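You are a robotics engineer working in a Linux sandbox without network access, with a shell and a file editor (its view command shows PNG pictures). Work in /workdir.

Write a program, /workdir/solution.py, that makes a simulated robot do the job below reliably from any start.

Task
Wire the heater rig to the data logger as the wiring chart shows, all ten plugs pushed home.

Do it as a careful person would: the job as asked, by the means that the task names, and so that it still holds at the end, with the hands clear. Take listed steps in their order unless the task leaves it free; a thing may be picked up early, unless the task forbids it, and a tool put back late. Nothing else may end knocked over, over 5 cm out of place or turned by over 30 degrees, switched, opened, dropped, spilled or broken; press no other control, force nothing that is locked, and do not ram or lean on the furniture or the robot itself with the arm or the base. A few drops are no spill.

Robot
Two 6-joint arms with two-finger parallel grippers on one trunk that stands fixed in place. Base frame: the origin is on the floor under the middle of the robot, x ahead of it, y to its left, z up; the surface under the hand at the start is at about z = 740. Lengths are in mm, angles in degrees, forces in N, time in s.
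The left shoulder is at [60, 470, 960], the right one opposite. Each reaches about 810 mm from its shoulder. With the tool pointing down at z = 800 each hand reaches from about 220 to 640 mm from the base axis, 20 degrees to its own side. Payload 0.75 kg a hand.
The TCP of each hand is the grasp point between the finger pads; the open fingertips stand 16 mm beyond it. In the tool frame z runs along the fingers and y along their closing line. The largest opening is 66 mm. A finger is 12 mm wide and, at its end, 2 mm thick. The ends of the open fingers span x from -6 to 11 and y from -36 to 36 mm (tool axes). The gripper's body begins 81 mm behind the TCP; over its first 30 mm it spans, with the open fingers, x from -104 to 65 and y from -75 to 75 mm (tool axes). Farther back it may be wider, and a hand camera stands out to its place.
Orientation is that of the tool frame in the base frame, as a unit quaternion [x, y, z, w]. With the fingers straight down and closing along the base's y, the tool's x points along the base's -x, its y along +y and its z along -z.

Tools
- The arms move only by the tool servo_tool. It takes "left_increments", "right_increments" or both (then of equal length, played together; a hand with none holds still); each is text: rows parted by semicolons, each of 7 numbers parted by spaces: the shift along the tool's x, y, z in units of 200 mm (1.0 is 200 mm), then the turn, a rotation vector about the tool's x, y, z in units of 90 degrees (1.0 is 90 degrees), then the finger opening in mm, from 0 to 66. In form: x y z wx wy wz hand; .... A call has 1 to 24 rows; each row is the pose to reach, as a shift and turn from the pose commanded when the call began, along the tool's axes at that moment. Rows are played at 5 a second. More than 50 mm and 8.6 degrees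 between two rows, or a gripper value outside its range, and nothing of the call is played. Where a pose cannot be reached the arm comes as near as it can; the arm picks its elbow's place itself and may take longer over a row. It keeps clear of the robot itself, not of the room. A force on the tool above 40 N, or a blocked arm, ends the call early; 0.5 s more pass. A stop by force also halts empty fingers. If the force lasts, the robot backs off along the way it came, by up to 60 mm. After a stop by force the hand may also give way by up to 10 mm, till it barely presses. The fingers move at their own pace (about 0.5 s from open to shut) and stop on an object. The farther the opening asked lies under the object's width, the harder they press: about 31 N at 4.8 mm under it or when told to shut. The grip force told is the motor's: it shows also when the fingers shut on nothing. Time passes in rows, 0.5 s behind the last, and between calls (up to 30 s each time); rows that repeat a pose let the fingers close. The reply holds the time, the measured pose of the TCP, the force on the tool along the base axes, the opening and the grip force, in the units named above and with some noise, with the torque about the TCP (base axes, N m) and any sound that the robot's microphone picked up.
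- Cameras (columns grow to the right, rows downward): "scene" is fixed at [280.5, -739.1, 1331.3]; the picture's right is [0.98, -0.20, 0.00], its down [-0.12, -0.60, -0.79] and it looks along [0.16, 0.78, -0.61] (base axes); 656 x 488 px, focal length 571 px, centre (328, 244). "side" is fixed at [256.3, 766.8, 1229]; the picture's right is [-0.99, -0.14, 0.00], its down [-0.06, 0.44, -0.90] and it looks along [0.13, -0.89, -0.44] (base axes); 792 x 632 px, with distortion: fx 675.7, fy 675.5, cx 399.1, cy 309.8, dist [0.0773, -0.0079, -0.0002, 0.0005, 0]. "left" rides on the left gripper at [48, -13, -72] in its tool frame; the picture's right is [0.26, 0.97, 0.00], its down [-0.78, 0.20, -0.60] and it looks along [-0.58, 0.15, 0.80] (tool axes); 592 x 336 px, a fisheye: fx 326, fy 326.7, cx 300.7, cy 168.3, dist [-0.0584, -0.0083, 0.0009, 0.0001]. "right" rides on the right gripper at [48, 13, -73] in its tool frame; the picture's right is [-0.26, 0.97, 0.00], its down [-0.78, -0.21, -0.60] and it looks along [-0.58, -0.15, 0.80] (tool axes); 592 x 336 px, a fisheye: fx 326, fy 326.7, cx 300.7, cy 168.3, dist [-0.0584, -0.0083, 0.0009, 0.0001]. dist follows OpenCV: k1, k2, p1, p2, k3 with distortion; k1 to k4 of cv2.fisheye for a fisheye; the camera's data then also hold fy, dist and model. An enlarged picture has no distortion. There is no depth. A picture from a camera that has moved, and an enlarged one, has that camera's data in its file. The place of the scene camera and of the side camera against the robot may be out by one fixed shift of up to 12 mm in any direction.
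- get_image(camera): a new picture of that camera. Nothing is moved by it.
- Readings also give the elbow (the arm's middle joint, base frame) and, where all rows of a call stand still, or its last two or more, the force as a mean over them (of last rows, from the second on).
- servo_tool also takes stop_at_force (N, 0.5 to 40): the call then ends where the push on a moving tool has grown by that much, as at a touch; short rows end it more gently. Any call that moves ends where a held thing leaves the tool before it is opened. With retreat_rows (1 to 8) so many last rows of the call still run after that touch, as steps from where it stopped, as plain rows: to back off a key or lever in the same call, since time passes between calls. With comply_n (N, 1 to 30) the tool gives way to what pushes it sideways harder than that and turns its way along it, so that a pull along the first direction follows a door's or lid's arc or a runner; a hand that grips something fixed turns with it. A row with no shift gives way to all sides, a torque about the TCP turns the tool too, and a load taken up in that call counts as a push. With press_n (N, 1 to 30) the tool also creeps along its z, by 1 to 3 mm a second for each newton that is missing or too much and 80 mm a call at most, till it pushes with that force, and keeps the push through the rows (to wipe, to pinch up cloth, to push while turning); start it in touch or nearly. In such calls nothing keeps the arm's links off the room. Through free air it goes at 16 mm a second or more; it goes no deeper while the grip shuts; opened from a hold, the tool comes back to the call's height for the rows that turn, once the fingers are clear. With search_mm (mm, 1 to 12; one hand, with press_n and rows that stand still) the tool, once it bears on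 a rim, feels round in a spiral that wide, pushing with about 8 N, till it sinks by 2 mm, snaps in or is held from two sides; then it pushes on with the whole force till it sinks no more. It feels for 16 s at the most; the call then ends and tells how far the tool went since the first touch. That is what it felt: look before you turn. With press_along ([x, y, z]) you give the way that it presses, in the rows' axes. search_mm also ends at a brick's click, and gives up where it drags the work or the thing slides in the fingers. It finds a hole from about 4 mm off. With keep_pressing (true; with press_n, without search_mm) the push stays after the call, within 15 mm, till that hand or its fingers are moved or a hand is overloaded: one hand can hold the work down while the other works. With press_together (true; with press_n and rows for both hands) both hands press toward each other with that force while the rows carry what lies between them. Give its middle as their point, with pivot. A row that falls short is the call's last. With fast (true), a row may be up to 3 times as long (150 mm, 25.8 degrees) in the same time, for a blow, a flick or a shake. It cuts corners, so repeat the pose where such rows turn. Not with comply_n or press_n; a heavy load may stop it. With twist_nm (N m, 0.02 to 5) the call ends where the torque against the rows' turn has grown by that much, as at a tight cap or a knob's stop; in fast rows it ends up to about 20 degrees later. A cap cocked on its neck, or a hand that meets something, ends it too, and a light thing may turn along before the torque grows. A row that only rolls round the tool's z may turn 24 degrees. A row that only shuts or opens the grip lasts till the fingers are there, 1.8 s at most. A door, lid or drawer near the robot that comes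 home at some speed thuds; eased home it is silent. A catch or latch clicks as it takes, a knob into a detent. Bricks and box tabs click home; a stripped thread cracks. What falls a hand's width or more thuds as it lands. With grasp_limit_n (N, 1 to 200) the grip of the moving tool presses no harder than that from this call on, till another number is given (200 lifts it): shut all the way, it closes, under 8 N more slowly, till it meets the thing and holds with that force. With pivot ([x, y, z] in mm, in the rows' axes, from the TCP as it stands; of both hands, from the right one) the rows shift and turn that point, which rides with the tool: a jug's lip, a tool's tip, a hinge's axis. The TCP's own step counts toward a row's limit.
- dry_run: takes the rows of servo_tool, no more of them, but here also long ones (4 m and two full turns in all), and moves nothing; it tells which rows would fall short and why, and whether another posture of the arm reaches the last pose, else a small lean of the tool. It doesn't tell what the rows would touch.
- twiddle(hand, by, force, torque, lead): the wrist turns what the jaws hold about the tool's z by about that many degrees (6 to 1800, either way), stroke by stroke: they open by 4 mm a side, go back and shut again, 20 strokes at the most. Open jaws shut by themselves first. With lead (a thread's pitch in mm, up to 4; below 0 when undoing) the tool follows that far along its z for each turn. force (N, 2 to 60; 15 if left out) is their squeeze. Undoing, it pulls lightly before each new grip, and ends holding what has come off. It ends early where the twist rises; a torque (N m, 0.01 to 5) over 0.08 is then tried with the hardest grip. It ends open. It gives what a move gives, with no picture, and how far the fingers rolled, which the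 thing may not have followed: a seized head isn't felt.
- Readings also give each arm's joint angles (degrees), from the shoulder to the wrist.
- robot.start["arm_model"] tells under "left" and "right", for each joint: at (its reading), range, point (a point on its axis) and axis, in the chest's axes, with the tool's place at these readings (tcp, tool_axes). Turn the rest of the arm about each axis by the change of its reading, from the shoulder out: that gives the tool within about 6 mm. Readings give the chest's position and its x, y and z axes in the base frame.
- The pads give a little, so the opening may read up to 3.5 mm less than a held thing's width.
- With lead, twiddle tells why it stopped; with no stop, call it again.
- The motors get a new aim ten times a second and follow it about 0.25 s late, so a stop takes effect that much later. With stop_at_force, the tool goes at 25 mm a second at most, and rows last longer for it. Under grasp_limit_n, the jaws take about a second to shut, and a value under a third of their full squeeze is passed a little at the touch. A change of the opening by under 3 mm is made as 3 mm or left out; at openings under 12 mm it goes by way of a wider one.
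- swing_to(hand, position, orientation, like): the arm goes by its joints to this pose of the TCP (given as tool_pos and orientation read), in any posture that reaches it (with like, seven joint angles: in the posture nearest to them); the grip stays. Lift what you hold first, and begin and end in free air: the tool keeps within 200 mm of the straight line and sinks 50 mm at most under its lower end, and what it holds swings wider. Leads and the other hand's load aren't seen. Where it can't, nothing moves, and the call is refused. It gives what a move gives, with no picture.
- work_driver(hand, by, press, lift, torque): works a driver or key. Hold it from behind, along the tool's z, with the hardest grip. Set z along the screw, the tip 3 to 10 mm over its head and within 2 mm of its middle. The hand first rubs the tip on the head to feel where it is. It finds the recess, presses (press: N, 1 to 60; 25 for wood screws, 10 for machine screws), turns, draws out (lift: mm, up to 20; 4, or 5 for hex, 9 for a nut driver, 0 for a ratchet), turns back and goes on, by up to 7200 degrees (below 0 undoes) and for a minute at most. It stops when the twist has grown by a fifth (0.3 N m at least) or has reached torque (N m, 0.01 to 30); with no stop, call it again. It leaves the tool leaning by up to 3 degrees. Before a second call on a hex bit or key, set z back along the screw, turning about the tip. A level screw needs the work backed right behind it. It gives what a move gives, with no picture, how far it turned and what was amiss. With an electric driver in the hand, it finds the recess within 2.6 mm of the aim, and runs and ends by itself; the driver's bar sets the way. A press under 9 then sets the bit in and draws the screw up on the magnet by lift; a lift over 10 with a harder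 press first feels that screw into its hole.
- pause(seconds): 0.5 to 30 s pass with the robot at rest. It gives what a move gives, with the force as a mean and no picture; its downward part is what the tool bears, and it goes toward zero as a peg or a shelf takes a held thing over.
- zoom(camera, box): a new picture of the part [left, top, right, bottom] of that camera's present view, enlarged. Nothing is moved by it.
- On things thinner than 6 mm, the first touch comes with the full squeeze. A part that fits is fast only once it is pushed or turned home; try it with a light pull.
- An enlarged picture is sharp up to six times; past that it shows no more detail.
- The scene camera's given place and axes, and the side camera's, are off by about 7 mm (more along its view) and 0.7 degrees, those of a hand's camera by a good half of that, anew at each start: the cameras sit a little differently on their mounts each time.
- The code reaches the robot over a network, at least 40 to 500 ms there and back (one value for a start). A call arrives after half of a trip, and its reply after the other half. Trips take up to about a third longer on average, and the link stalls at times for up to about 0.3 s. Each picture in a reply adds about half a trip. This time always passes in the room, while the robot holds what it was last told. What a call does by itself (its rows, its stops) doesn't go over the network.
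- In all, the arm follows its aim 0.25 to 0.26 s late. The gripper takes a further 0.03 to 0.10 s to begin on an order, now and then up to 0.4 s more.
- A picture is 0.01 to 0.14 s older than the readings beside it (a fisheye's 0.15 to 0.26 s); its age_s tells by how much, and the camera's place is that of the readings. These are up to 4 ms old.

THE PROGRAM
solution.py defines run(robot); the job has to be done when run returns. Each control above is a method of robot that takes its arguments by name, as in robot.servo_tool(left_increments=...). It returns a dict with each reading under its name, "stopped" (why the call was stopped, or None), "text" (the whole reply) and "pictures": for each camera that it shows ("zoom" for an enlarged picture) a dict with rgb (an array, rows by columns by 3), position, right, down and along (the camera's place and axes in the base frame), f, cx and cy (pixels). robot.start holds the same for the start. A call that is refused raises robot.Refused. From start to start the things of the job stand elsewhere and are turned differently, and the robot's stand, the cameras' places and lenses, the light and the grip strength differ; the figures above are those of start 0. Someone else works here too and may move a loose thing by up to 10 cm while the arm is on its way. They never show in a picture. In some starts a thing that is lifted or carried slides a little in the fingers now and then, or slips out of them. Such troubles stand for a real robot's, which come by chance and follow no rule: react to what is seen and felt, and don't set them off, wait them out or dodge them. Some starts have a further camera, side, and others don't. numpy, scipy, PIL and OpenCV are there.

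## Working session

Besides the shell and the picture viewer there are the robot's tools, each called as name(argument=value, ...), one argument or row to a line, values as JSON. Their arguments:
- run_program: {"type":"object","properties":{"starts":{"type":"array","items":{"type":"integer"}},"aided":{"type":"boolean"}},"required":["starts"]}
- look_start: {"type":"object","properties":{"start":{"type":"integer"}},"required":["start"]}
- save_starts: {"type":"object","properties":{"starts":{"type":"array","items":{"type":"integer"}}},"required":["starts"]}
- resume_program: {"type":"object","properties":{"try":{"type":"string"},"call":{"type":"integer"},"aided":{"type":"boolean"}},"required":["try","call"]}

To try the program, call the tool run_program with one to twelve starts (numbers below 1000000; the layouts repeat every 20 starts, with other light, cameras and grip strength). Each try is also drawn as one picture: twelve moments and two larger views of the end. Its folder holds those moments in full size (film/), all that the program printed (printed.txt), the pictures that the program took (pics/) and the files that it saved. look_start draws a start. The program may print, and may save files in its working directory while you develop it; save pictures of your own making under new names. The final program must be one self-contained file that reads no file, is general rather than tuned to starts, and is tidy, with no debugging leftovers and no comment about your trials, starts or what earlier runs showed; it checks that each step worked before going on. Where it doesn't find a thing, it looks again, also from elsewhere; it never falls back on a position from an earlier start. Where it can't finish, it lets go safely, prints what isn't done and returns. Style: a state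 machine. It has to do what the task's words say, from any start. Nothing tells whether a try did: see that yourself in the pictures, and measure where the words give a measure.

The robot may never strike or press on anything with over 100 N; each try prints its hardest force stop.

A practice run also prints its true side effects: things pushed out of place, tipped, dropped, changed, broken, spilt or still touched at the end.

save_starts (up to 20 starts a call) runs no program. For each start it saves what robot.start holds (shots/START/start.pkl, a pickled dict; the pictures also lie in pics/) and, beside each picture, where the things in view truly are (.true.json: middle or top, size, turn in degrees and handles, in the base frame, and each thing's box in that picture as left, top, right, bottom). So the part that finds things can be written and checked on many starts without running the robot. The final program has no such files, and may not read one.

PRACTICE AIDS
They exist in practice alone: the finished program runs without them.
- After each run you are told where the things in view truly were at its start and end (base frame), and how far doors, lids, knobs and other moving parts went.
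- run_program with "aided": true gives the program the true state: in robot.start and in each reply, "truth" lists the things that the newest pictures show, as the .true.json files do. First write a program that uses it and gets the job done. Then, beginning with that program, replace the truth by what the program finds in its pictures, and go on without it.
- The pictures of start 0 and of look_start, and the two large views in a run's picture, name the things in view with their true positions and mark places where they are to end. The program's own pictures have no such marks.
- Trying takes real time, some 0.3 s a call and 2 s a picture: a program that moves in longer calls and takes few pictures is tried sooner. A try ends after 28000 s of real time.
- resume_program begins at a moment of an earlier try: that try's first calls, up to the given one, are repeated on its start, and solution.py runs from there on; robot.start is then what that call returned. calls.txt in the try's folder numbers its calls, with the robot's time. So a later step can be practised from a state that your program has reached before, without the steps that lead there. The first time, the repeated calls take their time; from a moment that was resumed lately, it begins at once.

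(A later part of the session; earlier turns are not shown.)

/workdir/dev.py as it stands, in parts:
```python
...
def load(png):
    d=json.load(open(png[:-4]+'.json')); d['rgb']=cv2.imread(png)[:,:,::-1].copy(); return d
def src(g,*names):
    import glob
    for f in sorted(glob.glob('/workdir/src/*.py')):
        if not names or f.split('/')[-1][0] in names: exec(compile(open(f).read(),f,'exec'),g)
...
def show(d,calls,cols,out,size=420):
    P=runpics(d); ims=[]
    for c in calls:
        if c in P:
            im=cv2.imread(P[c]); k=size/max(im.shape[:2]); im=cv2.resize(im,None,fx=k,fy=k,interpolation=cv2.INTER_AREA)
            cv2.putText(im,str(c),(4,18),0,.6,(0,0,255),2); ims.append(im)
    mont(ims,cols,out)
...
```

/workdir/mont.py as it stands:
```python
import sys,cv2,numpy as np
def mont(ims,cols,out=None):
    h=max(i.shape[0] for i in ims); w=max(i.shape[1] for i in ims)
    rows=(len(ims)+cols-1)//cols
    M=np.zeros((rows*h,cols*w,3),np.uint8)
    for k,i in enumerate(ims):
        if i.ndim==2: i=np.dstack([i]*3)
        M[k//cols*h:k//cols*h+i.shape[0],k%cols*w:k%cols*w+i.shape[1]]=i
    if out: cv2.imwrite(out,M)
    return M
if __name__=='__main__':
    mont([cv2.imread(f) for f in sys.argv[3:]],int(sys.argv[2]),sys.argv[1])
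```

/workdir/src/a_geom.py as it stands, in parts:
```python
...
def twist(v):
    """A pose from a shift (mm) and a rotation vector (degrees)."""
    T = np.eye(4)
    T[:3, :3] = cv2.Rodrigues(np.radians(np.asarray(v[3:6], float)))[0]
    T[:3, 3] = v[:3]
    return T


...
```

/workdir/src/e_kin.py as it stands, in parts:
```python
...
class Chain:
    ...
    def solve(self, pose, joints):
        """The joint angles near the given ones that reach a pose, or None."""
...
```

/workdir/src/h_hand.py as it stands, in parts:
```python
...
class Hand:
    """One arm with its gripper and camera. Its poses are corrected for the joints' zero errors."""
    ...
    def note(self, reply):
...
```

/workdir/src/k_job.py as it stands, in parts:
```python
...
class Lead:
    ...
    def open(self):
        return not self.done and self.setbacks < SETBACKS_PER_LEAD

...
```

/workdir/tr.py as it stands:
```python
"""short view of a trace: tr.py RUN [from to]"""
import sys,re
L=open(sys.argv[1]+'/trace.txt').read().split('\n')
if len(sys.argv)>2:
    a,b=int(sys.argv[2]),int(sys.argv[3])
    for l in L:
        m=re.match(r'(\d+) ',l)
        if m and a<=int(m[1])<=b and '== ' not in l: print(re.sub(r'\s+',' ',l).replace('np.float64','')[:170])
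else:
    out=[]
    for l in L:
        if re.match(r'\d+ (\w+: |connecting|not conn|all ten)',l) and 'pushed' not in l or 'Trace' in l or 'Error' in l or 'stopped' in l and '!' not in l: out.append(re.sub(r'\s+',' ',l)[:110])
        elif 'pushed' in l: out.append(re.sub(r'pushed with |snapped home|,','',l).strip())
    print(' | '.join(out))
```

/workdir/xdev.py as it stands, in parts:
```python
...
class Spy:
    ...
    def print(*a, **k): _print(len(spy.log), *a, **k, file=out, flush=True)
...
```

View /workdir/v/a.png

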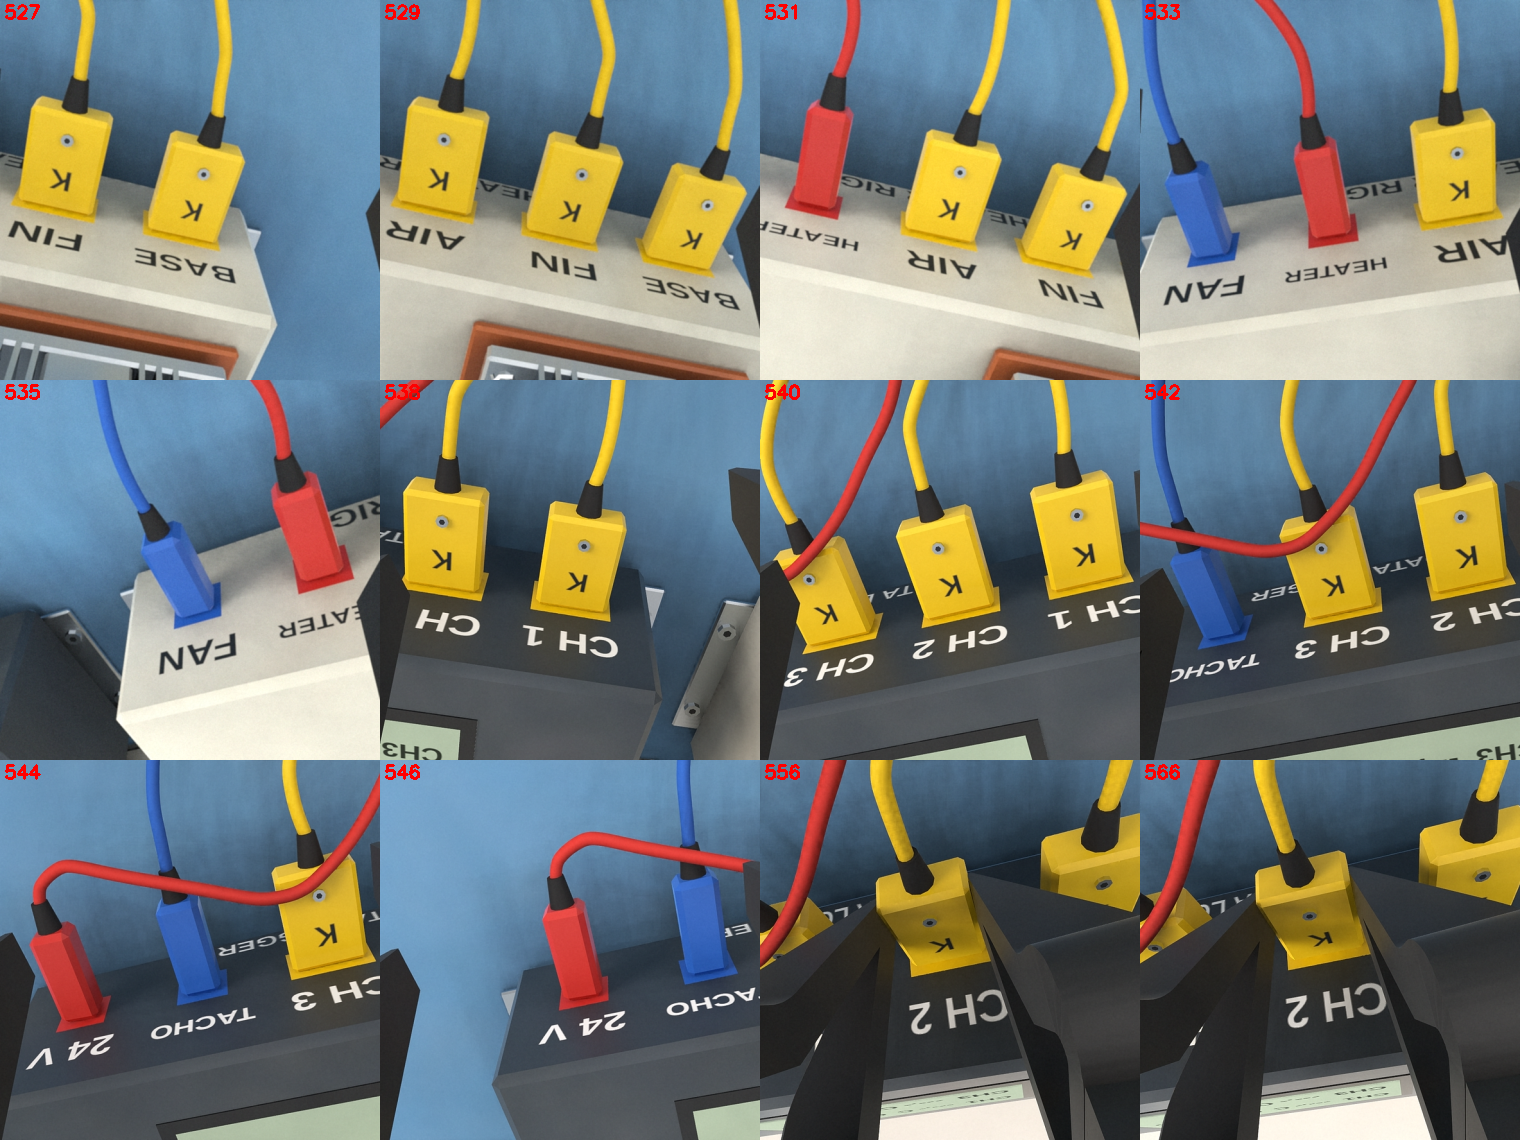

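```bash
cd /workdir && python tr.py runs/013_start42 20 470 | cut -c1-150 | head -190
```

```text
42 loose [('y', 431, 356, 747, 77, 1.44), ('y', 363, 271, 748, 91, 1.43), ('y', 404, 152, 749, 75, 1.38), ('r', 528, 65, 748, 78, 1.21), ('b', 484, 27
42 loose [('y', 379, -340, 748, -89, 1.36), ('y', 322, -129, 749, -103, 1.32), ('y', 398, -219, 748, -89, 1.31), ('r', 445, -422, 747, -98, 1.26), ('b
42 connecting BASE to CH 2
44 grip 0.6 [16, 25, 0, 3.5, 1.4, True, False] roll 0 [404. 152.7 748.3] [75.5 1.7 1.4]
47 near 1.0 [-0.2 0.3 -1.4 -1.6 0.5 -0.3]
49 down 0.7 [1.1 0.2 0.7] [-5.3 6.7 3.2]
57 moves [(33, 33, 494), (1, 0, 406), (1, 0, 326)]
60 grip 0.0 [21, 25, 0, 5.5, 1.4, True, False] roll 0 [ 378.4 -307.5 748.6] [-92. 0.5 -1. ]
63 near 0.97 [ 0.2 1.5 -2.6 1.1 -0.3 0.1]
65 down -0.7 [ 0. -2.6 -0.7] [-2.4 -1.4 2.3]
68 slid [ 3.4 -0.1 0.2 -0.1 -1. -0. ]
72 BASE [-26.1 2.2 4.1] 0.99 105 [-5.7 3.7 1.6]
74 BASE [-15.9 0.7 -0.8] 0.94 111 [-5.5 4. 1.4]
76 BASE [-8.1 -0.3 0.4] 0.75 106 [-6. 3.7 0.8]
78 BASE [-3.4 0.5 -1. ] 0.73 109 [-6.3 3.9 1.6]
81 BASE [ 4.1 0.4 -0.5] 0.77 103 [-12.1 2. 0.2]
83 BASE [ 8.2 0.4 -0.4] 0.72 108 [-17. 0.7 -0.8]
85 BASE [ 9.2 0.4 -0.2] 0.7 106 [-25.7 3.2 0.6]
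87 BASE [ 9. 0.4 -0.1] 0.7 118 [-34.7 4.9 3.7]
88 ! heard: snap
89 BASE [12.9 0.3 0.2] 0.68 112 [-32.5 3.3 2.1]
90 BASE: pushed with 29 N, snapped home
97 CH 2 [-28.2 0.6 7.1] 0.7 95 [-5.1 -4. 1.4]
99 CH 2 [-13.4 -1.8 -1.1] 0.79 61 [-5. -5.2 1. ]
101 wide 0.49 0.44
101 CH 2 [-4.4 0.2 -0.9] 0.49 70 [-5.1 -5.1 1.1]
103 wide 0.51 0.41
103 CH 2 [-3.4 0.2 -2.4] 0.51 71 [ 6.7 5.6 -2.8]
107 CH 2 [-15.3 0.6 -0.1] 0.79 87 [-5.2 -4.1 1.3]
109 CH 2 [-6.1 -0.8 -0. ] 0.62 53 [-1. -2.1 1.6]
111 CH 2 [-3. 1.7 0.5] 0.65 63 [-5.9 -5.4 1.3]
114 CH 2 [ 4.4 -0.7 -1.2] 0.69 45 [-8.5 -3.2 -1.2]
116 CH 2 [ 8.7 -0.6 -1.3] 0.63 42 [-1.5 10.4 -7.6]
118 CH 2 [ 8.7 -0.3 -1. ] 0.65 45 [-18.1 0.6 -2.4]
120 CH 2 [10.6 -0.1 -0.9] 0.66 52 [-21.3 -0.3 -2. ]
121 ! heard: snap
122 CH 2 [12.9 -0.2 -0.9] 0.64 61 [-20.3 5.5 -2.7]
123 CH 2: pushed with 29 N, snapped home
139 loose [('y', 433, 357, 747, 78, 1.45), ('y', 364, 272, 748, 91, 1.38), ('r', 526, 65, 750, 77, 1.4), ('b', 485, 272, 747, 93, 1.45)]
139 loose [('y', 323, -129, 750, -104, 1.35), ('y', 399, -219, 750, -89, 1.35), ('r', 445, -423, 747, -98, 1.4), ('b', 509, -223, 746, -87, 1.38)]
141 grip 4.4 [27, 0, 17, 4.0, 1.0, False, False] roll 0 [ 508.8 -222.6 747.5] [-87.6 0.6 -3.5]
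145 near 0.95 [ 0.2 1.1 -0.5 3.1 -0.2 0.6]
147 down 0.5 [ 1.3 -1. 0.5] [-3.3 -2.3 2.1]
164 loose [('y', 432, 356, 747, 78, 1.45), ('y', 364, 272, 748, 91, 1.38), ('r', 523, 61, 749, 69, 1.45), ('b', 486, 250, 747, 92, 1.44)]
164 loose [('y', 398, -219, 748, -89, 1.36), ('y', 321, -128, 749, -103, 1.32), ('r', 445, -423, 745, -98, 1.25), ('b', 440, -243, 745, -95, 1.39)]
164 connecting HEATER to 24 V
166 grip 5.0 [27, 15, -23, 4.0, 1.0, False, False] roll 0 [524.3 59.3 746.6] [67.7 -0.3 2.3]
170 near 0.99 [-0.3 0.4 -0.7 -2.5 0.6 -0.2]
173 down -1.8 [ 0. -0.1 0.4] [-6.8 6.9 3.2]
182 grip 0.0 [21, 25, 0, 5.5, 1.4, True, False] roll 0 [448.7 91.3 746.4] [73.9 1.5 2.1]
185 near 0.96 [-0. 0.1 -0.7 -1.1 -1.6 -0.2]
187 down -0.9 [-1.3 3.9 -0.9] [ 2.4 -2.9 1. ]
190 shapes [0.97, 0.86] 12.9
190 slid [ 4.4 -0.1 0. 0.4 -1.1 -0.1]
194 grip 0.1 [21, 25, 0, 5.5, 1.4, True, False] roll 0 [ 446.6 -402.5 746.5] [-93.3 0.6 -2.6]
197 near 0.78 [ 1.2 1.3 -0.9 0.5 -0.9 0.1]
199 near 0.9 [-0.7 0.3 0.8 2. 0.5 0.2]
201 down -0.0 [-1. 0. -0.] [-5. -2.3 1.6]
204 shapes [0.97, 0.77] 12.9
208 HEATER [-29.5 4.2 5.6] 0.94 33 [-5.1 6.6 1.3]
210 HEATER [-13. -2.8 -0.4] 0.82 60 [-6.5 7.3 2. ]
212 HEATER [-7.3 0.4 -0.2] 0.86 51 [-7.2 6.7 1.2]
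214 HEATER [-2.5 -0. -0.5] 0.87 48 [-6.5 7.2 0.5]
217 HEATER [ 1.8 -0.4 1.1] 0.74 52 [-12.9 3.7 1. ]
221 HEATER [-14.6 1.2 0.4] 0.88 47 [-6.5 6.7 1.8]
223 HEATER [-7.7 -0.5 -1. ] 0.85 53 [-6.8 7.6 1.2]
225 HEATER [-3.2 -0.3 0.6] 0.86 48 [-6.7 7.3 1.3]
228 HEATER [ 2.7 -0.3 0.5] 0.81 50 [-11. 2.1 1.4]
232 HEATER [-16.9 0.1 -0. ] 0.86 53 [-7.4 7.4 1.8]
234 HEATER [-7.2 -0.1 2. ] 0.86 47 [-8. 7. 0.9]
236 HEATER [-1.8 -0.5 0.1] 0.83 47 [-7.4 6.8 1.5]
239 HEATER [ 1.8 -0.3 1.1] 0.76 54 [-6.4 -2.6 -3.6]
243 HEATER [-15.7 1. -0.9] 0.9 50 [-6.9 6.3 1.7]
245 HEATER [-6.7 -0.9 0.8] 0.83 53 [-6.9 7.2 1.4]
247 HEATER [-3.5 -0.5 -2.3] 0.85 52 [-7.9 7.2 1.6]
250 HEATER [ 2.5 -0.5 0.5] 0.78 54 [-16.3 7. -4.6]
254 HEATER [-15.5 2.1 0. ] 0.91 43 [-5.8 6.7 1.7]
256 HEATER [-6.5 1.4 1.1] 0.88 42 [-7.6 6.7 1.9]
258 HEATER [-3.5 -0.3 -0.3] 0.87 49 [-7.3 7. 1. ]
261 HEATER [2.4 0.4 0.5] 0.86 51 [-15.2 6.4 1. ]
265 HEATER [-16.2 0.1 -0.5] 0.84 52 [-7.4 6.4 0.9]
267 HEATER [-5. -1.8 1.9] 0.79 50 [-6.7 7. 3.1]
269 HEATER [-3.8 -1.4 -1.3] 0.81 54 [-7.1 7.1 1.4]
272 HEATER [ 2.8 -0.4 0.4] 0.77 54 [-14.4 7.4 0.6]
274 insert: the plug did not enter HEATER
279 HEATER [-31.4 0.8 5.8] 0.9 49 [-6.4 6.1 2.1]
281 HEATER [-13.3 0.6 0.3] 0.9 49 [-6.5 6.3 1. ]
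283 HEATER [-7.9 0.3 -1. ] 0.87 50 [-6.3 5.9 0.4]
285 HEATER [-4.1 -0.4 0.3] 0.86 49 [-7. 7.3 1.5]
288 HEATER [ 3.5 -0.2 0.5] 0.79 53 [-13. 4.8 2.9]
290 HEATER [ 5.1 -0.2 0.2] 0.74 56 [-24.8 9.1 2.9]
291 ! heard: snap
292 HEATER [ 9.1 -0.1 0.3] 0.68 67 [-22.4 4.2 0.4]
293 HEATER: pushed with 21 N, snapped home
300 24 V [-30.5 0.7 7. ] 0.94 25 [-4.8 -1.8 2.7]
302 24 V [-13.8 0. -0.5] 0.88 32 [-5.3 -1.9 1.8]
304 24 V [-8.7 -0.8 -0.3] 0.89 24 [-4.6 -2.3 1.3]
306 24 V [-2. -0.4 -0.1] 0.86 23 [-5.1 -0.5 1.5]
309 24 V [4.1 0. 0.2] 0.82 33 [-5.4 0.4 4. ]
311 24 V [ 5.3 -0.2 -0.6] 0.78 38 [-18.4 -1.9 0.8]
313 24 V [ 7.2 0.1 -0.5] 0.61 43 [-8.2 5.9 -8.7]
314 ! heard: snap
315 wide 0.59 0.51
315 24 V [10. 0.2 -0.5] 0.59 50 [-23.9 -0.6 -2.2]
316 24 V: pushed with 25 N, snapped home
326 loose [('y', 433, 356, 747, 78, 1.45), ('y', 364, 272, 748, 91, 1.39), ('b', 487, 250, 747, 92, 1.44)]
326 loose [('y', 321, -129, 749, -103, 1.33), ('y', 411, -219, 750, -79, 1.25), ('b', 435, -232, 745, -79, 1.32)]
326 connecting FAN to TACHO
328 grip 5.9 [11, 11, 0, 5.5, 4.6, True, False] roll 0 [ 434.3 -231.7 747.8] [-78. -1. -1.]
331 near 0.71 [ 0.6 1.4 -2.2 1.1 1.4 -0. ]
333 down -8.7 [ 1.9 -0.7 -8.7] [-8.7 -3.1 19.4]
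334 fetch: the fingers closed to 0.0 mm on the blue plug
342 grip 6.9 [21, 25, 0, 5.5, 4.6, True, False] roll 0 [ 436.8 -231.7 747.4] [-77.6 -0.1 -1.2]
345 near 0.66 [ 0.4 0.5 -1.3 0.3 0.2 -0.1]
347 down -8.7 [-0.2 -2.6 -8.7] [-2.7 3.1 15. ]
348 fetch: the fingers closed to 0.0 mm on the blue plug
356 grip 1.4 [21, 25, 0, 5.5, 1.4, True, False] roll 0 [ 454.5 -226.3 747.9] [-66.2 1. -0.3]
359 near 0.91 [ 0.6 1. -1. 0.3 -0.7 -0.1]
361 down -0.5 [ 0. -1.3 -0.5] [-4.5 -2.7 2.2]
364 shapes [1.0, 0.8] 12.9
368 grip 1.1 [21, 11, -11, 5.5, 1.4, True, False] roll 0 [486.2 250.2 747.3] [92.5 0.6 0.5]
372 near 0.99 [-0.8 0.4 -0.3 -0.8 -0.1 -0.7]
374 near 0.99 [ 0. 0.4 -0.3 0.1 0.1 -0.1]
377 down 1.4 [ 1.1 -1.9 -0.4] [-1.5 1.3 -3.1]
380 shapes [0.92, 0.73] 12.9
386 TACHO [-31. -0.6 6.4] 1.0 27 [-4.2 -3.1 0.9]
388 TACHO [-18. -0.7 -0.7] 1.0 35 [-6.1 -2.9 2. ]
390 TACHO [-7.7 0.2 0.1] 0.86 33 [-5. -2. 2.2]
392 TACHO [-3.1 0.3 -0.1] 0.85 33 [-6.5 -3.2 2.1]
395 TACHO [-3.2 0.5 0. ] 0.85 31 [-11.9 0.4 6.4]
399 TACHO [-16. -0.9 -1.4] 0.97 35 [-4.9 -3.5 1.4]
401 TACHO [-7.1 -0.7 -0.2] 0.88 33 [-5.4 -3. 1.4]
403 TACHO [-2.5 1. 0.8] 0.86 33 [-9.3 -4.8 4.4]
406 TACHO [-2.2 1. 0.9] 0.81 33 [-19.6 -4.3 9.3]
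410 TACHO [-16. -0.7 0. ] 0.97 34 [-4.8 -3.6 1.1]
412 TACHO [-6.8 1.8 2.7] 0.82 37 [-4.4 -2.9 2.3]
414 TACHO [-4. -2.3 -1.8] 0.89 30 [-5.6 -3.3 0.8]
418 TACHO [-15.6 -0.6 -1.9] 0.96 35 [-4.5 -3.1 1.1]
420 TACHO [-7.3 -0.2 -0.9] 0.86 33 [-5.2 -3.4 1.1]
422 TACHO [-3.8 1.2 -1.3] 0.84 35 [-7.6 -2.3 3.1]
425 TACHO [-3.6 1.7 -4. ] 0.85 40 [-3. 5. -6.1]
429 TACHO [-15.8 1.6 -1.3] 0.98 38 [-5.6 -2.4 1.4]
431 TACHO [-7.1 1.3 -0.5] 0.83 37 [-5.9 -3.1 2. ]
433 TACHO [-3.1 1.8 0.7] 0.84 33 [-10.2 -4.6 5.7]
436 TACHO [1.7 0.6 1.8] 0.85 35 [-2.3 4.2 -6.8]
440 TACHO [-13.9 -1.4 -0.2] 0.99 34 [-5.6 -3.5 1.5]
442 TACHO [-6.8 1.7 0.4] 0.86 37 [-4.3 -3.3 1.2]
444 TACHO [-4. -3.8 -0.6] 0.94 24 [-4.6 -2.8 1.7]
446 insert: the plug did not enter TACHO
451 TACHO [-30. -1.1 5.2] 1.0 31 [-4.7 -1.6 2.1]
453 TACHO [-16.5 -2.4 -0.7] 0.99 30 [-5.7 -2.4 2.3]
455 TACHO [-6.2 1.1 -1.2] 0.86 37 [-5.1 -2.7 2.6]
457 TACHO [-3. 1.4 1.2] 0.89 33 [-6.8 -3.3 2.6]
460 TACHO [-2.5 1. 1.1] 0.85 33 [-12.9 0.3 8.8]
464 TACHO [-14.5 -2.5 -1.3] 0.96 31 [-5. -3. 1.5]
466 TACHO [-8. 0.5 -1.1] 0.84 38 [-5.6 -2.9 2. ]
468 TACHO [-4.2 1.1 -1. ] 0.83 36 [-6.5 -3.3 0.9]
```

```bash
cd /workdir && export OMP_NUM_THREADS=1 OPENBLAS_NUM_THREADS=1 && python tr.py runs/013_start42 470 720 | cut -c1-120 | head -110; python -c "
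from dev import *
show('runs/013_start42',[327,331,341,345,390,392,395,406,425,436,217,228],4,'v/a.png',380)
"
```

```text
471 TACHO [-3.8 2.7 -2.7] 0.85 38 [-5.8 3.5 -3.8]
475 TACHO [-16.4 -1.9 1.1] 0.96 30 [-6. -2.7 1.3]
477 TACHO [-7.1 0.3 1.5] 0.87 35 [-4.9 -2.5 1.7]
479 TACHO [-2.2 0.5 2. ] 0.87 31 [-5.5 -2.6 2.6]
482 TACHO [ 8.6 0. -0.3] 0.69 48 [-12.2 -0.6 1.6]
483 ! heard: snap
484 TACHO [13.1 0.1 -0.1] 0.65 62 [-15.8 -1.3 -0.9]
485 TACHO: pushed with 16 N, snapped home
492 FAN [-29.5 -2.1 6.3] 0.89 44 [-7.8 6.5 1.9]
494 FAN [-14. 1.1 -0.2] 0.94 32 [-8.3 6.4 1.3]
496 FAN [-5.9 -0. -1.3] 0.94 31 [-7.8 7.6 2.7]
498 FAN [-1. 0. -0.3] 0.96 39 [-8.9 9.3 0.8]
501 FAN [ 1.6 -2.5 0.5] 0.84 44 [-11. 0.5 2. ]
505 FAN [-14.4 0.6 1.9] 0.92 42 [-9.3 8.1 0.9]
507 FAN [-7.8 -1.3 -0.1] 0.96 49 [-8.7 9.1 0.4]
509 FAN [-0.9 1.6 -0.3] 0.94 35 [-6.1 5.7 1.1]
512 FAN [ 2.2 0.5 -0.2] 0.86 38 [-13.5 4.2 -0.9]
516 FAN [-16.2 0.3 2.9] 0.9 43 [-8.4 8.4 1.8]
518 FAN [-5.8 1. 1.7] 0.95 40 [-9.5 9.2 1.7]
520 FAN [-3.4 -2.1 1. ] 0.96 45 [-9.8 8.1 1.8]
523 FAN [1.7 0.7 1.4] 0.85 39 [-17.4 7.1 2.1]
527 FAN [-15.7 -1.1 0.5] 0.91 47 [-9.2 7.9 2. ]
529 FAN [-6.1 0.1 -1.1] 0.94 41 [-8.8 8.9 1.9]
531 FAN [-3.7 0. -1.7] 0.95 40 [-9.5 8.5 2.4]
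534 FAN [ 3.1 0.4 -1. ] 0.83 40 [-9.6 0.7 -0.4]
536 slid [-0.3 -0.2 -0.7 -0.3 2.2 -0.4]
536 FAN [10.2 0.2 -1.6] 0.74 35 [-22. 6.2 -1.2]
537 ! heard: snap
538 FAN [14.2 0.3 -0.4] 0.72 28 [ -7.9 -11.2 -5.8]
539 FAN: pushed with 21 N, snapped home
549 loose [('y', 432, 356, 747, 78, 1.45), ('y', 364, 272, 749, 92, 1.41)]
549 loose [('y', 321, -129, 749, -103, 1.34), ('y', 416, -221, 751, -78, 1.24)]
549 connecting FIN to CH 3
551 grip 1.6 [21, 25, 0, 5.5, 4.6, True, False] roll 0 [ 417. -221.1 748.8] [-77.9 1.2 -1. ]
554 near 0.92 [ 0.1 1.2 -1.7 1.2 -1. 0.1]
556 down -0.6 [-1.2 -0.5 -0.6] [1.5 1.4 2.5]
559 wide 0.11 0.71
559 slid [9. 0.6 0.3 1.9 1.9 0.9]
564 moves [(26, 26, 482), (1, -1, 600)]
567 grip 0.0 [21, 25, 0, 5.5, 1.4, True, False] roll 0 [366.6 241.1 747.6] [92.2 0.7 0.6]
570 near 0.99 [-0.7 0.8 -1.3 -0.8 -0.7 -0.5]
573 down -1.4 [-0.2 -0.1 -0.6] [-3.5 4.2 2. ]
580 CH 3 [-25.6 -5. 7.5] 0.61 80 [-4.7 -2.9 1.7]
582 wide 0.59 0.59
582 CH 3 [-14.3 -0.6 -1.9] 0.59 63 [-4.4 -2.4 1.9]
584 wide 0.58 0.41
584 CH 3 [-8.4 0.4 1. ] 0.58 54 [-4.5 -2.4 1.5]
586 CH 3 [-2.8 -0.2 -1. ] 0.62 48 [-5.1 -3.7 1.4]
589 CH 3 [ 1.6 -0. 0.9] 0.63 40 [-8. 0.2 -1. ]
593 wide 0.6 0.6
593 CH 3 [-13.6 -1.3 -1. ] 0.6 60 [-4.2 -3.4 1.4]
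595 wide 0.59 0.28
595 CH 3 [-6.9 0.6 0.9] 0.59 47 [-5.5 -3.9 1.3]
597 wide 0.58 0.51
597 CH 3 [-3. -0. -1.] 0.58 49 [-5. -4. 1.8]
600 wide 0.55 0.37
600 CH 3 [ 2.7 -0. 0.9] 0.55 49 [-11.2 -3. 0.8]
604 wide 0.59 0.59
604 CH 3 [-13.4 -0.5 -0.5] 0.59 60 [-5.6 -4.2 1.9]
606 wide 0.56 0.38
606 CH 3 [-7.6 0.6 1.1] 0.56 64 [-4.4 -3.1 1.7]
608 CH 3 [-4.3 0.7 1.3] 0.65 62 [-5. -4. 2.9]
611 CH 3 [ 1.2 -0.2 1.1] 0.64 58 [-8.7 0.2 1.5]
615 wide 0.58 0.58
615 CH 3 [-11.7 -0.7 -3.7] 0.58 72 [-4.9 -3.1 1.8]
617 wide 0.59 0.59
617 CH 3 [-8.3 -0.2 -1.4] 0.59 65 [-4.3 -5. 1.3]
619 CH 3 [-3.5 -0.2 -0.8] 0.64 66 [-5.4 -3.6 1.9]
622 CH 3 [ 0.2 -0.2 1.1] 0.64 60 [ 0.4 6. -6.8]
626 CH 3 [-14.8 -0.7 0. ] 0.6 75 [-4.7 -4.1 0.7]
628 CH 3 [-6.9 1.5 -1.2] 0.61 81 [-5.8 -4.3 1.2]
630 wide 0.54 0.49
630 CH 3 [-4.1 4. 0.3] 0.54 69 [ 3.3 5.2 -3. ]
634 CH 3 [-15.3 -3. -0.9] 0.63 72 [-4.2 -4.1 1.6]
636 CH 3 [-7.9 -0.8 0.5] 0.6 64 [-5.1 -3.5 2.2]
638 CH 3 [-1.6 -0. 0.9] 0.61 64 [-5.6 -3.7 3. ]
641 wide 0.59 0.42
641 CH 3 [ 2.3 -0.3 0.8] 0.59 66 [-13.8 -3.2 4. ]
643 insert: the plug did not enter CH 3
648 wide 0.56 0.55
648 CH 3 [-29. -0.2 4. ] 0.56 100 [-4.3 -3.7 0.9]
650 wide 0.59 0.62
650 CH 3 [-14.7 -0.2 -0.3] 0.62 87 [-3. -4.2 2.4]
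652 CH 3 [-7.5 1.6 0.3] 0.62 83 [-4.9 -4. 1.8]
654 CH 3 [-4.4 -1. -0.9] 0.64 64 [-5.1 -3. 1.3]
657 CH 3 [ 0.1 -0.4 0.7] 0.63 63 [-0.9 7.6 -5.8]
661 wide 0.57 0.6
661 CH 3 [-14. -1.4 1.5] 0.6 72 [-4.6 -3.3 1.2]
663 wide 0.55 0.54
663 CH 3 [-7.4 0.6 -0.2] 0.55 87 [-5. -3.4 2.7]
665 CH 3 [-4. 1. -0.7] 0.62 83 [-9. -4.2 6.1]
668 CH 3 [-3.9 2.5 -1. ] 0.62 81 [-6.1 4.6 -5.7]
672 wide 0.58 0.63
672 CH 3 [-14.3 -0.6 1. ] 0.63 78 [-4.1 -3.8 1.8]
674 CH 3 [-7. 0.1 0.9] 0.62 78 [-5.2 -3.7 2. ]
676 slid [-0.1 -0.2 -1.2 -0.6 2.2 -0.3]
676 CH 3 [-1.9 -0.1 0.8] 0.65 70 [-5.7 -2.3 3.8]
679 wide 0.6 0.5
679 CH 3 [-0.1 -0.4 0.6] 0.6 68 [-14.7 -3.2 3.1]
683 wide 0.59 0.31
683 CH 3 [-13.8 -0.7 -1.9] 0.59 98 [-4.5 -3.8 2.1]
685 CH 3 [-8.5 2.1 -0.4] 0.64 86 [-5.1 -4.1 1.3]
687 CH 3 [-3.9 -0.5 -0.6] 0.69 69 [-5.8 -3.9 2.7]
690 wide 0.53 0.43
690 CH 3 [-3.8 2.4 -4.5] 0.53 92 [-6.5 4.6 -7. ]
694 wide 0.37 0.34
694 insert: the plug for CH 3 is not seen in the fingers
705 grip 0.0 [21, 25, 0, 5.5, 1.4, True, False] roll 0 [ 439.7 -171.8 750.7] [-10.5 1.3 -1.2]
708 near 0.98 [ 0. 0.1 -3.4 1.4 0.2 0.3]
711 down -1.3 [-1.2 0.9 1.3] [1.5 0.7 1.8]
```

View /workdir/v/a.png

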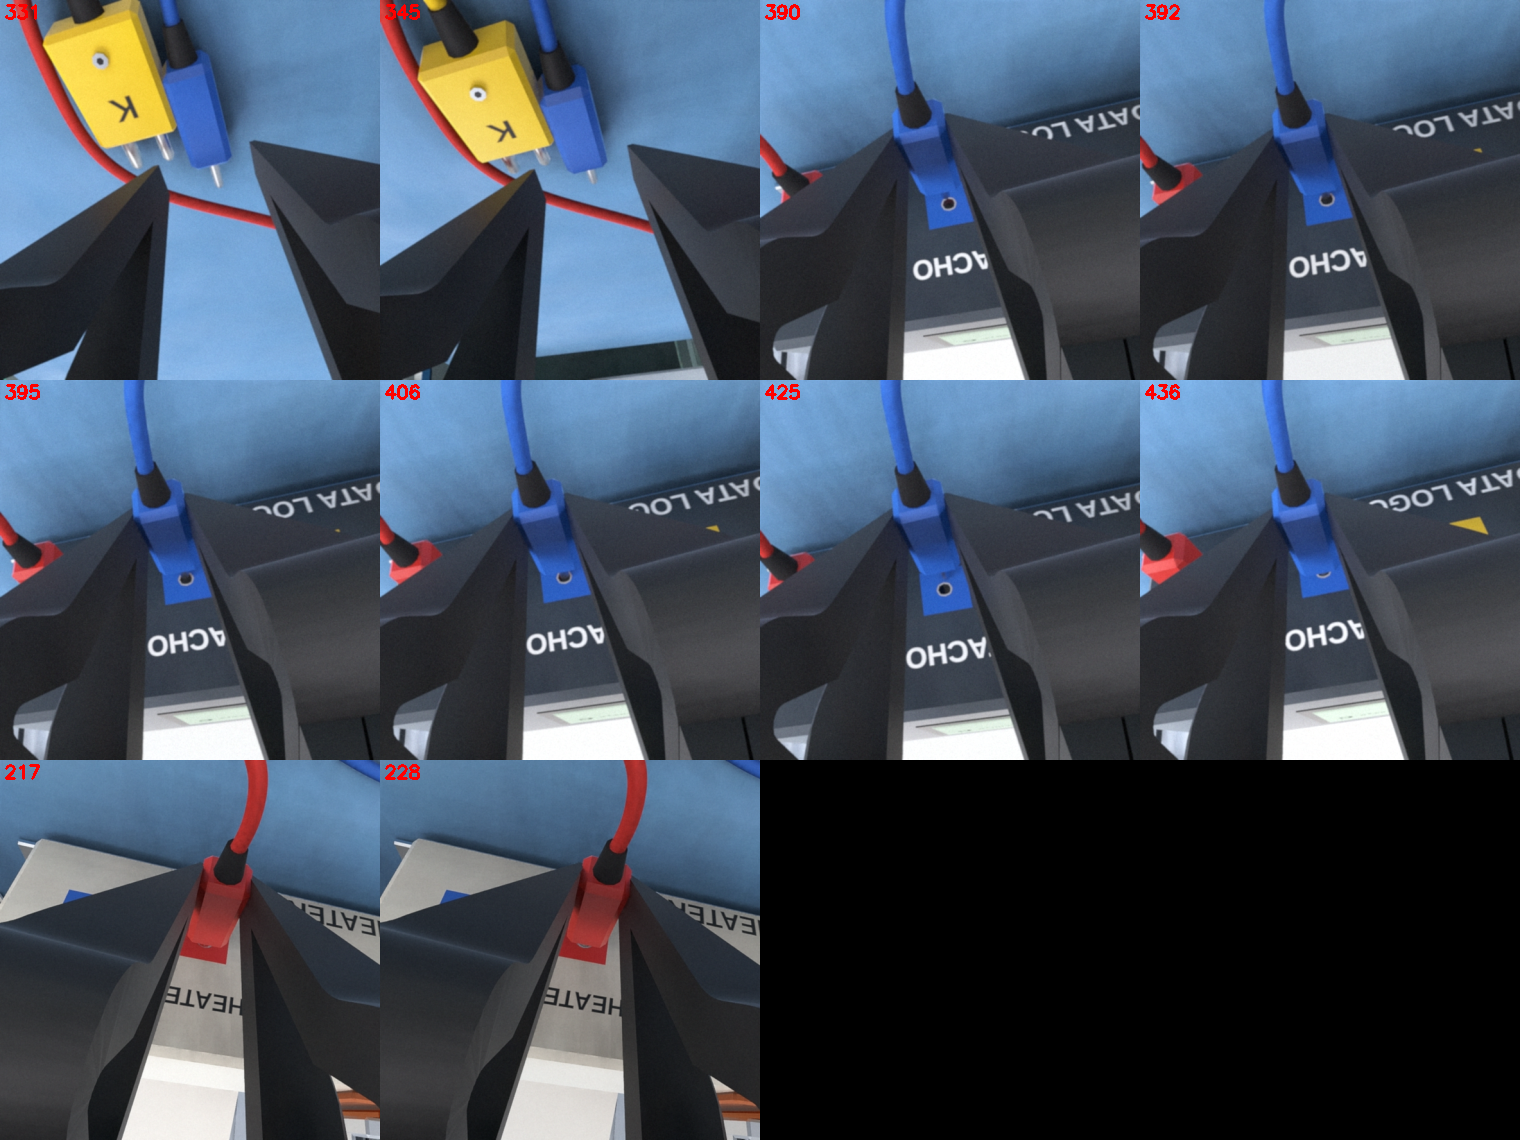

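```bash
cd /workdir && export OMP_NUM_THREADS=1 OPENBLAS_NUM_THREADS=1 && cat > t25.py <<'E'
from dev import *
src(globals())
import sys
def series(d):
    start,log=pickle.load(open(d+'/log.pkl','rb'))
    class R: pass
    r=R(); r.start=start
    out={}
    for name in('left','right'):
        h=Hand(r,name); cmd=h.reading.copy(); aim=h.joints; rows=[]
        for n,(f,k,rep) in enumerate(log,1):
            inc=k.get(name+'_increments')
            if f!='servo_tool': continue
            j0=h.joints; h.note(rep)
            if not inc:
                if rep['stopped']: cmd=h.reading.copy(); aim=h.joints
                continue
            A=[aim]
            for row in inc.split(';'):
                v=np.array(row.split(),float); T=cmd@twist(np.r_[v[:3]*200,v[3:6]*90]); a=h.chain.solve(T,A[-1]); A.append(a if a is not None else A[-1])
            cmd=T; aim=A[-1]
            if rep['stopped']: cmd=h.reading.copy(); aim=h.joints
            rows.append(dict(n=n,A=np.array(A),j0=j0,j=h.joints,stop=bool(rep['stopped']),gap=h.gap,pos=h.reading[:3,3],force=h.force))
        out[name]=rows
    return out
if __name__=='__main__':
  for d in sys.argv[1:]:
    S=series(d); pickle.dump(S,open(d+'/series.pkl','wb'))
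    for name,rows in S.items():
        res=[]
        for j in range(6):
            X=[];y=[]
            for r in rows:
                if r['stop'] or r['pos'][2]<830: continue
                A=r['A'][:,j]; dA=np.diff(A)
                nz=dA[np.abs(dA)>1e-3]
                if len(nz)<3 or abs(nz[-3:].sum())<0.5 or len(set(np.sign(nz[-3:])))>1: continue
                X.append([np.sign(nz[-1]),1]); y.append(A[-1]-r['j'][j])
            X=np.array(X);y=np.array(y); c=np.linalg.lstsq(X,y,rcond=None)[0]
            res.append(f'{c[0]:.2f}/{c[1]:+.2f}~{np.std(y-X@c):.2f}')
        print(d[-7:],name[0],*res)
E
python t25.py runs/013_start4* runs/011_start0 runs/012_start2[1-6]
```

```text
start40 l 0.31/+0.13~0.13 0.42/-0.30~0.52 0.12/+0.09~0.60 0.03/-0.47~0.23 0.17/-0.06~0.43 0.29/+0.29~0.28
start40 r 0.27/+0.17~0.17 0.45/-0.19~0.51 0.39/-0.20~0.62 0.01/-0.43~0.24 0.26/+0.10~0.50 0.28/+0.27~0.30
start42 l 0.30/+0.11~0.17 0.43/-0.09~0.38 0.43/-0.17~0.40 -0.07/-0.30~0.33 0.11/-0.10~0.33 0.42/+0.22~0.29
start42 r 0.43/+0.26~0.78 0.45/-0.69~0.44 0.40/+0.07~0.29 0.06/+0.40~2.74 0.15/-0.27~0.29 0.44/-0.53~2.69
start46 l 0.09/+0.29~0.23 0.46/+0.05~0.75 0.16/-0.35~0.95 -0.02/-0.62~0.35 0.14/+0.22~0.63 0.29/+0.65~0.47
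start46 r 0.32/+0.09~0.12 0.51/-0.35~0.40 0.35/+0.01~0.30 0.16/-0.14~0.31 0.16/-0.22~0.26 0.32/+0.07~0.33
_start0 l 0.23/+0.17~0.16 0.53/+0.01~0.34 0.42/-0.40~0.29 0.10/-0.49~0.33 0.12/-0.02~0.28 0.24/+0.43~0.32
_start0 r 0.23/+0.24~0.19 0.37/-0.07~0.47 0.33/-0.44~0.46 0.16/-0.38~0.31 0.25/+0.11~0.37 0.27/+0.39~0.36
start21 l 0.35/+0.21~0.22 0.44/+0.10~0.29 0.36/-0.36~0.41 -0.07/-0.49~0.36 0.09/+0.15~0.28 0.46/+0.42~0.42
start21 r 0.27/-0.01~0.19 0.40/-0.08~0.23 0.46/-0.10~0.27 -0.08/+0.09~0.27 0.23/+0.06~0.21 0.14/-0.06~0.28
start22 l 0.27/+0.25~0.17 0.48/-0.18~0.22 0.35/-0.22~0.21 -0.04/-0.60~0.29 0.16/+0.06~0.27 0.35/+0.40~0.27
start22 r 0.27/+0.11~0.11 0.43/-0.11~0.27 0.30/-0.08~0.26 0.01/-0.08~0.30 0.18/-0.00~0.25 0.29/+0.29~0.24
start23 l 0.29/+0.20~0.20 0.51/-0.20~0.33 0.20/-0.01~0.35 0.01/-0.43~0.32 0.12/-0.03~0.27 0.29/+0.41~0.25
start23 r 0.26/+0.07~0.12 0.47/-0.12~0.29 0.44/+0.02~0.37 0.06/-0.12~0.31 0.23/-0.08~0.38 0.16/+0.21~0.29
start24 l 0.27/+0.15~0.14 0.46/-0.11~0.26 0.29/-0.15~0.35 0.02/-0.41~0.25 0.06/-0.08~0.28 0.41/+0.35~0.15
start24 r 0.25/+0.04~0.12 0.42/-0.08~0.27 0.37/-0.12~0.20 -0.07/-0.16~0.21 0.19/+0.04~0.23 0.10/+0.06~0.21
start25 l 0.22/+0.21~0.18 0.36/-0.13~0.34 0.24/-0.22~0.33 -0.01/-0.51~0.24 0.15/+0.01~0.28 0.41/+0.34~0.19
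start25 r 0.20/+0.11~0.16 0.40/-0.41~0.27 0.33/+0.05~0.33 -0.05/-0.50~0.32 0.12/-0.09~0.30 0.24/+0.41~0.20
start26 l 0.23/+0.25~0.19 0.45/+0.14~0.33 0.25/-0.48~0.33 0.00/-0.61~0.38 0.05/+0.21~0.34 0.32/+0.50~0.25
start26 r 0.27/+0.09~0.09 0.42/-0.29~0.21 0.35/+0.03~0.19 -0.07/-0.08~0.23 0.06/-0.13~0.20 0.22/+0.09~0.19
```

```bash
cd /workdir && export OMP_NUM_THREADS=1 OPENBLAS_NUM_THREADS=1 && python -c "
from dev import *
S=pickle.load(open('runs/013_start42/series.pkl','rb'))
for r in S['right']:
    if 384<r['n']<=445: print(r['n'],len(r['A'])-1,'dA',r['A'][-1]-r['A'][0],'dJ',r['j']-r['j0'],'res',r['A'][-1]-r['j'])
print(r['j'])
"
```

```text
385 4 dA [-1.22  5.03 -3.06 -1.69 -1.26 -0.2 ] dJ [-1.38  3.64 -2.09 -1.16 -1.98 -1.27] res [-0.35  0.21 -0.25 -1.16  0.2   0.63]
387 4 dA [-1.55  2.66 -3.71  3.25  0.74 -3.22] dJ [-1.47  2.71 -3.8   3.49  1.02 -3.17] res [-0.43  0.16 -0.16 -1.41 -0.08  0.57]
389 4 dA [-0.85  0.92 -1.61  0.15 -0.9  -2.07] dJ [-0.86  0.8  -1.28 -0.08 -0.88 -1.75] res [-0.42  0.27 -0.49 -1.18 -0.1   0.26]
391 3 dA [-0.31  0.66 -1.28  0.41  1.2  -0.96] dJ [-0.15  0.7  -1.31  0.02  0.93 -0.62] res [-0.59  0.23 -0.46 -0.79  0.17 -0.09]
393 4 dA [-0.39  0.49 -1.05  0.73  0.42 -1.11] dJ [ 0.01  0.19 -0.62  0.78  0.92 -0.84] res [-0.98  0.52 -0.89 -0.83 -0.33 -0.36]
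394 7 dA [-1.39 -0.58  0.71 -1.74 -1.09  1.28] dJ [-0.05  0.02  0.01  0.05 -0.09 -0.31] res [-2.32 -0.07 -0.19 -2.63 -1.34  1.23]
396 6 dA [ 2.95 -1.98  2.24  0.17  0.48  1.1 ] dJ [ 0.49 -0.83  1.46 -0.81 -0.56  1.32] res [ 0.15 -1.22  0.59 -1.65 -0.3   1.02]
397 4 dA [ 0.85 -1.57  3.27 -1.83 -1.72  3.16] dJ [ 0.87 -1.54  3.19 -2.33 -1.75  3.53] res [ 0.12 -1.26  0.66 -1.14 -0.27  0.64]
398 2 dA [-1.3   2.38 -2.51  2.36  1.16 -3.03] dJ [-0.68  0.92 -1.61  2.35  0.88 -2.87] res [-0.5   0.2  -0.24 -1.13  0.01  0.48]
400 4 dA [-0.58  0.81 -1.8   0.74  0.4  -1.27] dJ [-0.73  0.81 -2.04  1.57  0.94 -2.31] res [-0.35  0.2   0.   -1.95 -0.53  1.52]
402 3 dA [-0.16  0.43 -0.51 -1.6  -0.96  1.36] dJ [-0.    0.31 -0.23 -1.67 -0.85  1.52] res [-0.51  0.31 -0.28 -1.88 -0.64  1.35]
404 4 dA [-0.53  0.57 -1.31  2.58  1.4  -3.07] dJ [-0.08  0.19 -0.75  1.51  1.06 -1.56] res [-0.96  0.7  -0.84 -0.82 -0.3  -0.16]
405 7 dA [-1.42 -0.53 -0.15 -0.98 -1.08  0.38] dJ [-0.07  0.08 -0.15  0.34  0.04 -0.13] res [-2.3   0.09 -0.84 -2.14 -1.43  0.35]
407 5 dA [ 3.01 -2.07  3.08 -0.72  0.24  2.62] dJ [ 0.47 -0.89  1.75 -1.2  -1.09  1.85] res [ 0.23 -1.08  0.48 -1.65 -0.1   1.12]
408 5 dA [ 0.96 -1.46  3.1  -1.73 -1.08  2.52] dJ [ 0.94 -1.41  3.1  -2.21 -1.24  2.7 ] res [ 0.25 -1.14  0.48 -1.17  0.06  0.94]
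409 2 dA [-1.24  2.26 -2.89  2.84  1.96 -3.49] dJ [-0.48  0.92 -2.38  2.75  2.42 -2.75] res [-0.51  0.2  -0.02 -1.09 -0.41  0.2 ]
411 4 dA [-0.78  0.56 -1.04  0.3  -1.35 -1.41] dJ [-0.77  0.57 -1.17  0.78 -1.1  -2.  ] res [-0.52  0.2   0.11 -1.57 -0.67  0.79]
413 3 dA [-0.57  0.8  -1.72  2.19  2.03 -2.04] dJ [-0.63  0.75 -1.11  1.55  1.28 -1.55] res [-0.45  0.25 -0.51 -0.93  0.08  0.29]
415 5 dA [ 1.21 -2.29  2.52 -1.62 -1.07  2.35] dJ [ 0.56 -0.8   1.25 -1.54 -0.37  1.57] res [ 0.2  -1.24  0.76 -1.   -0.63  1.08]
416 5 dA [ 1.53 -1.42  2.88 -3.81 -1.13  4.7 ] dJ [ 1.46 -1.37  2.84 -3.19 -1.25  4.34] res [ 0.26 -1.29  0.8  -1.62 -0.51  1.43]
417 2 dA [-1.3   2.49 -2.31  1.82  0.88 -2.39] dJ [-0.71  0.99 -1.38  1.76  0.45 -2.17] res [-0.32  0.21 -0.13 -1.56 -0.08  1.22]
419 4 dA [-0.7   0.76 -1.57  1.    0.02 -1.47] dJ [-0.57  0.8  -1.83  0.96  0.59 -0.87] res [-0.45  0.17  0.13 -1.52 -0.65  0.61]
421 3 dA [-0.48  0.43 -0.66  0.44 -0.87 -1.46] dJ [-0.28  0.34 -0.29 -0.09 -0.83 -1.  ] res [-0.66  0.26 -0.24 -0.99 -0.7   0.15]
423 4 dA [-0.42  0.63 -1.42  0.82  1.49 -1.1 ] dJ [ 0.01  0.65 -1.17  1.59  1.51 -1.81] res [-1.09  0.24 -0.49 -1.76 -0.71  0.86]
424 7 dA [-1.3  -2.25  0.95 -1.74 -1.06  1.34] dJ [ 0.01 -0.19  0.64 -1.04 -0.95  0.94] res [-2.4  -1.83 -0.18 -2.46 -0.82  1.26]
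426 5 dA [ 2.96 -0.2   2.45 -0.22 -0.43  1.32] dJ [ 0.34 -0.73  1.6  -1.02 -0.99  1.43] res [ 0.22 -1.3   0.67 -1.67 -0.26  1.16]
427 5 dA [ 0.84 -2.06  3.19 -1.71 -1.04  3.25] dJ [ 0.81 -2.49  3.66 -2.42 -1.23  3.52] res [ 0.24 -0.87  0.19 -0.95 -0.07  0.88]
428 3 dA [-0.98  2.84 -3.39  2.77  1.87 -2.93] dJ [-0.18  1.6  -2.87  2.66  2.01 -2.29] res [-0.55  0.37 -0.33 -0.83 -0.21  0.24]
430 4 dA [-0.75  0.67 -1.52  0.77  0.21 -1.79] dJ [-0.67  0.89 -1.97  1.06  0.87 -1.79] res [-0.63  0.15  0.12 -1.12 -0.87  0.24]
432 3 dA [-0.33  0.34 -0.54 -1.   -0.79 -0.46] dJ [-0.33  0.17 -0.18 -0.51 -0.81 -0.72] res [-0.63  0.32 -0.23 -1.6  -0.85  0.5 ]
434 4 dA [-0.31  0.69 -1.3   1.35  1.28 -0.53] dJ [-0.03  0.43 -1.15  1.78  1.57 -0.86] res [-0.91  0.58 -0.39 -2.03 -1.14  0.83]
435 7 dA [-1.49 -2.1   0.94 -1.77 -1.26  1.22] dJ [-0.48 -0.1   0.42 -1.17 -1.63  0.4 ] res [-1.91 -1.42  0.14 -2.63 -0.77  1.65]
437 5 dA [ 2.49 -0.56  2.16  0.01 -0.65  1.28] dJ [ 0.53 -0.52  1.6  -1.43 -1.24  2.25] res [ 0.04 -1.46  0.7  -1.18 -0.18  0.67]
438 5 dA [ 1.19 -1.46  2.58  1.    1.12  0.64] dJ [ 1.01 -1.74  2.81  0.63  0.85  0.81] res [ 0.23 -1.17  0.47 -0.81  0.09  0.51]
439 3 dA [-1.26  2.3  -2.77  1.24  0.99 -3.66] dJ [-0.66  0.99 -2.24  1.72  1.3  -3.8 ] res [-0.37  0.14 -0.06 -1.28 -0.22  0.65]
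441 3 dA [-0.67  0.61 -1.19  1.1  -0.72 -1.06] dJ [-0.55  0.72 -1.5   1.36 -0.17 -1.48] res [-0.49  0.03  0.26 -1.54 -0.77  1.07]
443 3 dA [-0.61  0.37 -0.66  0.56  0.69 -0.77] dJ [-0.77  0.21 -0.23  0.67  0.18 -0.75] res [-0.33  0.19 -0.18 -1.66 -0.25  1.05]
445 5 dA [ 1.2  -2.31  2.54 -1.6  -1.11  2.31] dJ [ 0.66 -0.63  1.44 -1.75 -0.81  1.93] res [ 0.2  -1.49  0.92 -1.5  -0.55  1.44]
[ 26.5   -7.42 114.42   2.51  72.74  57.29]
```

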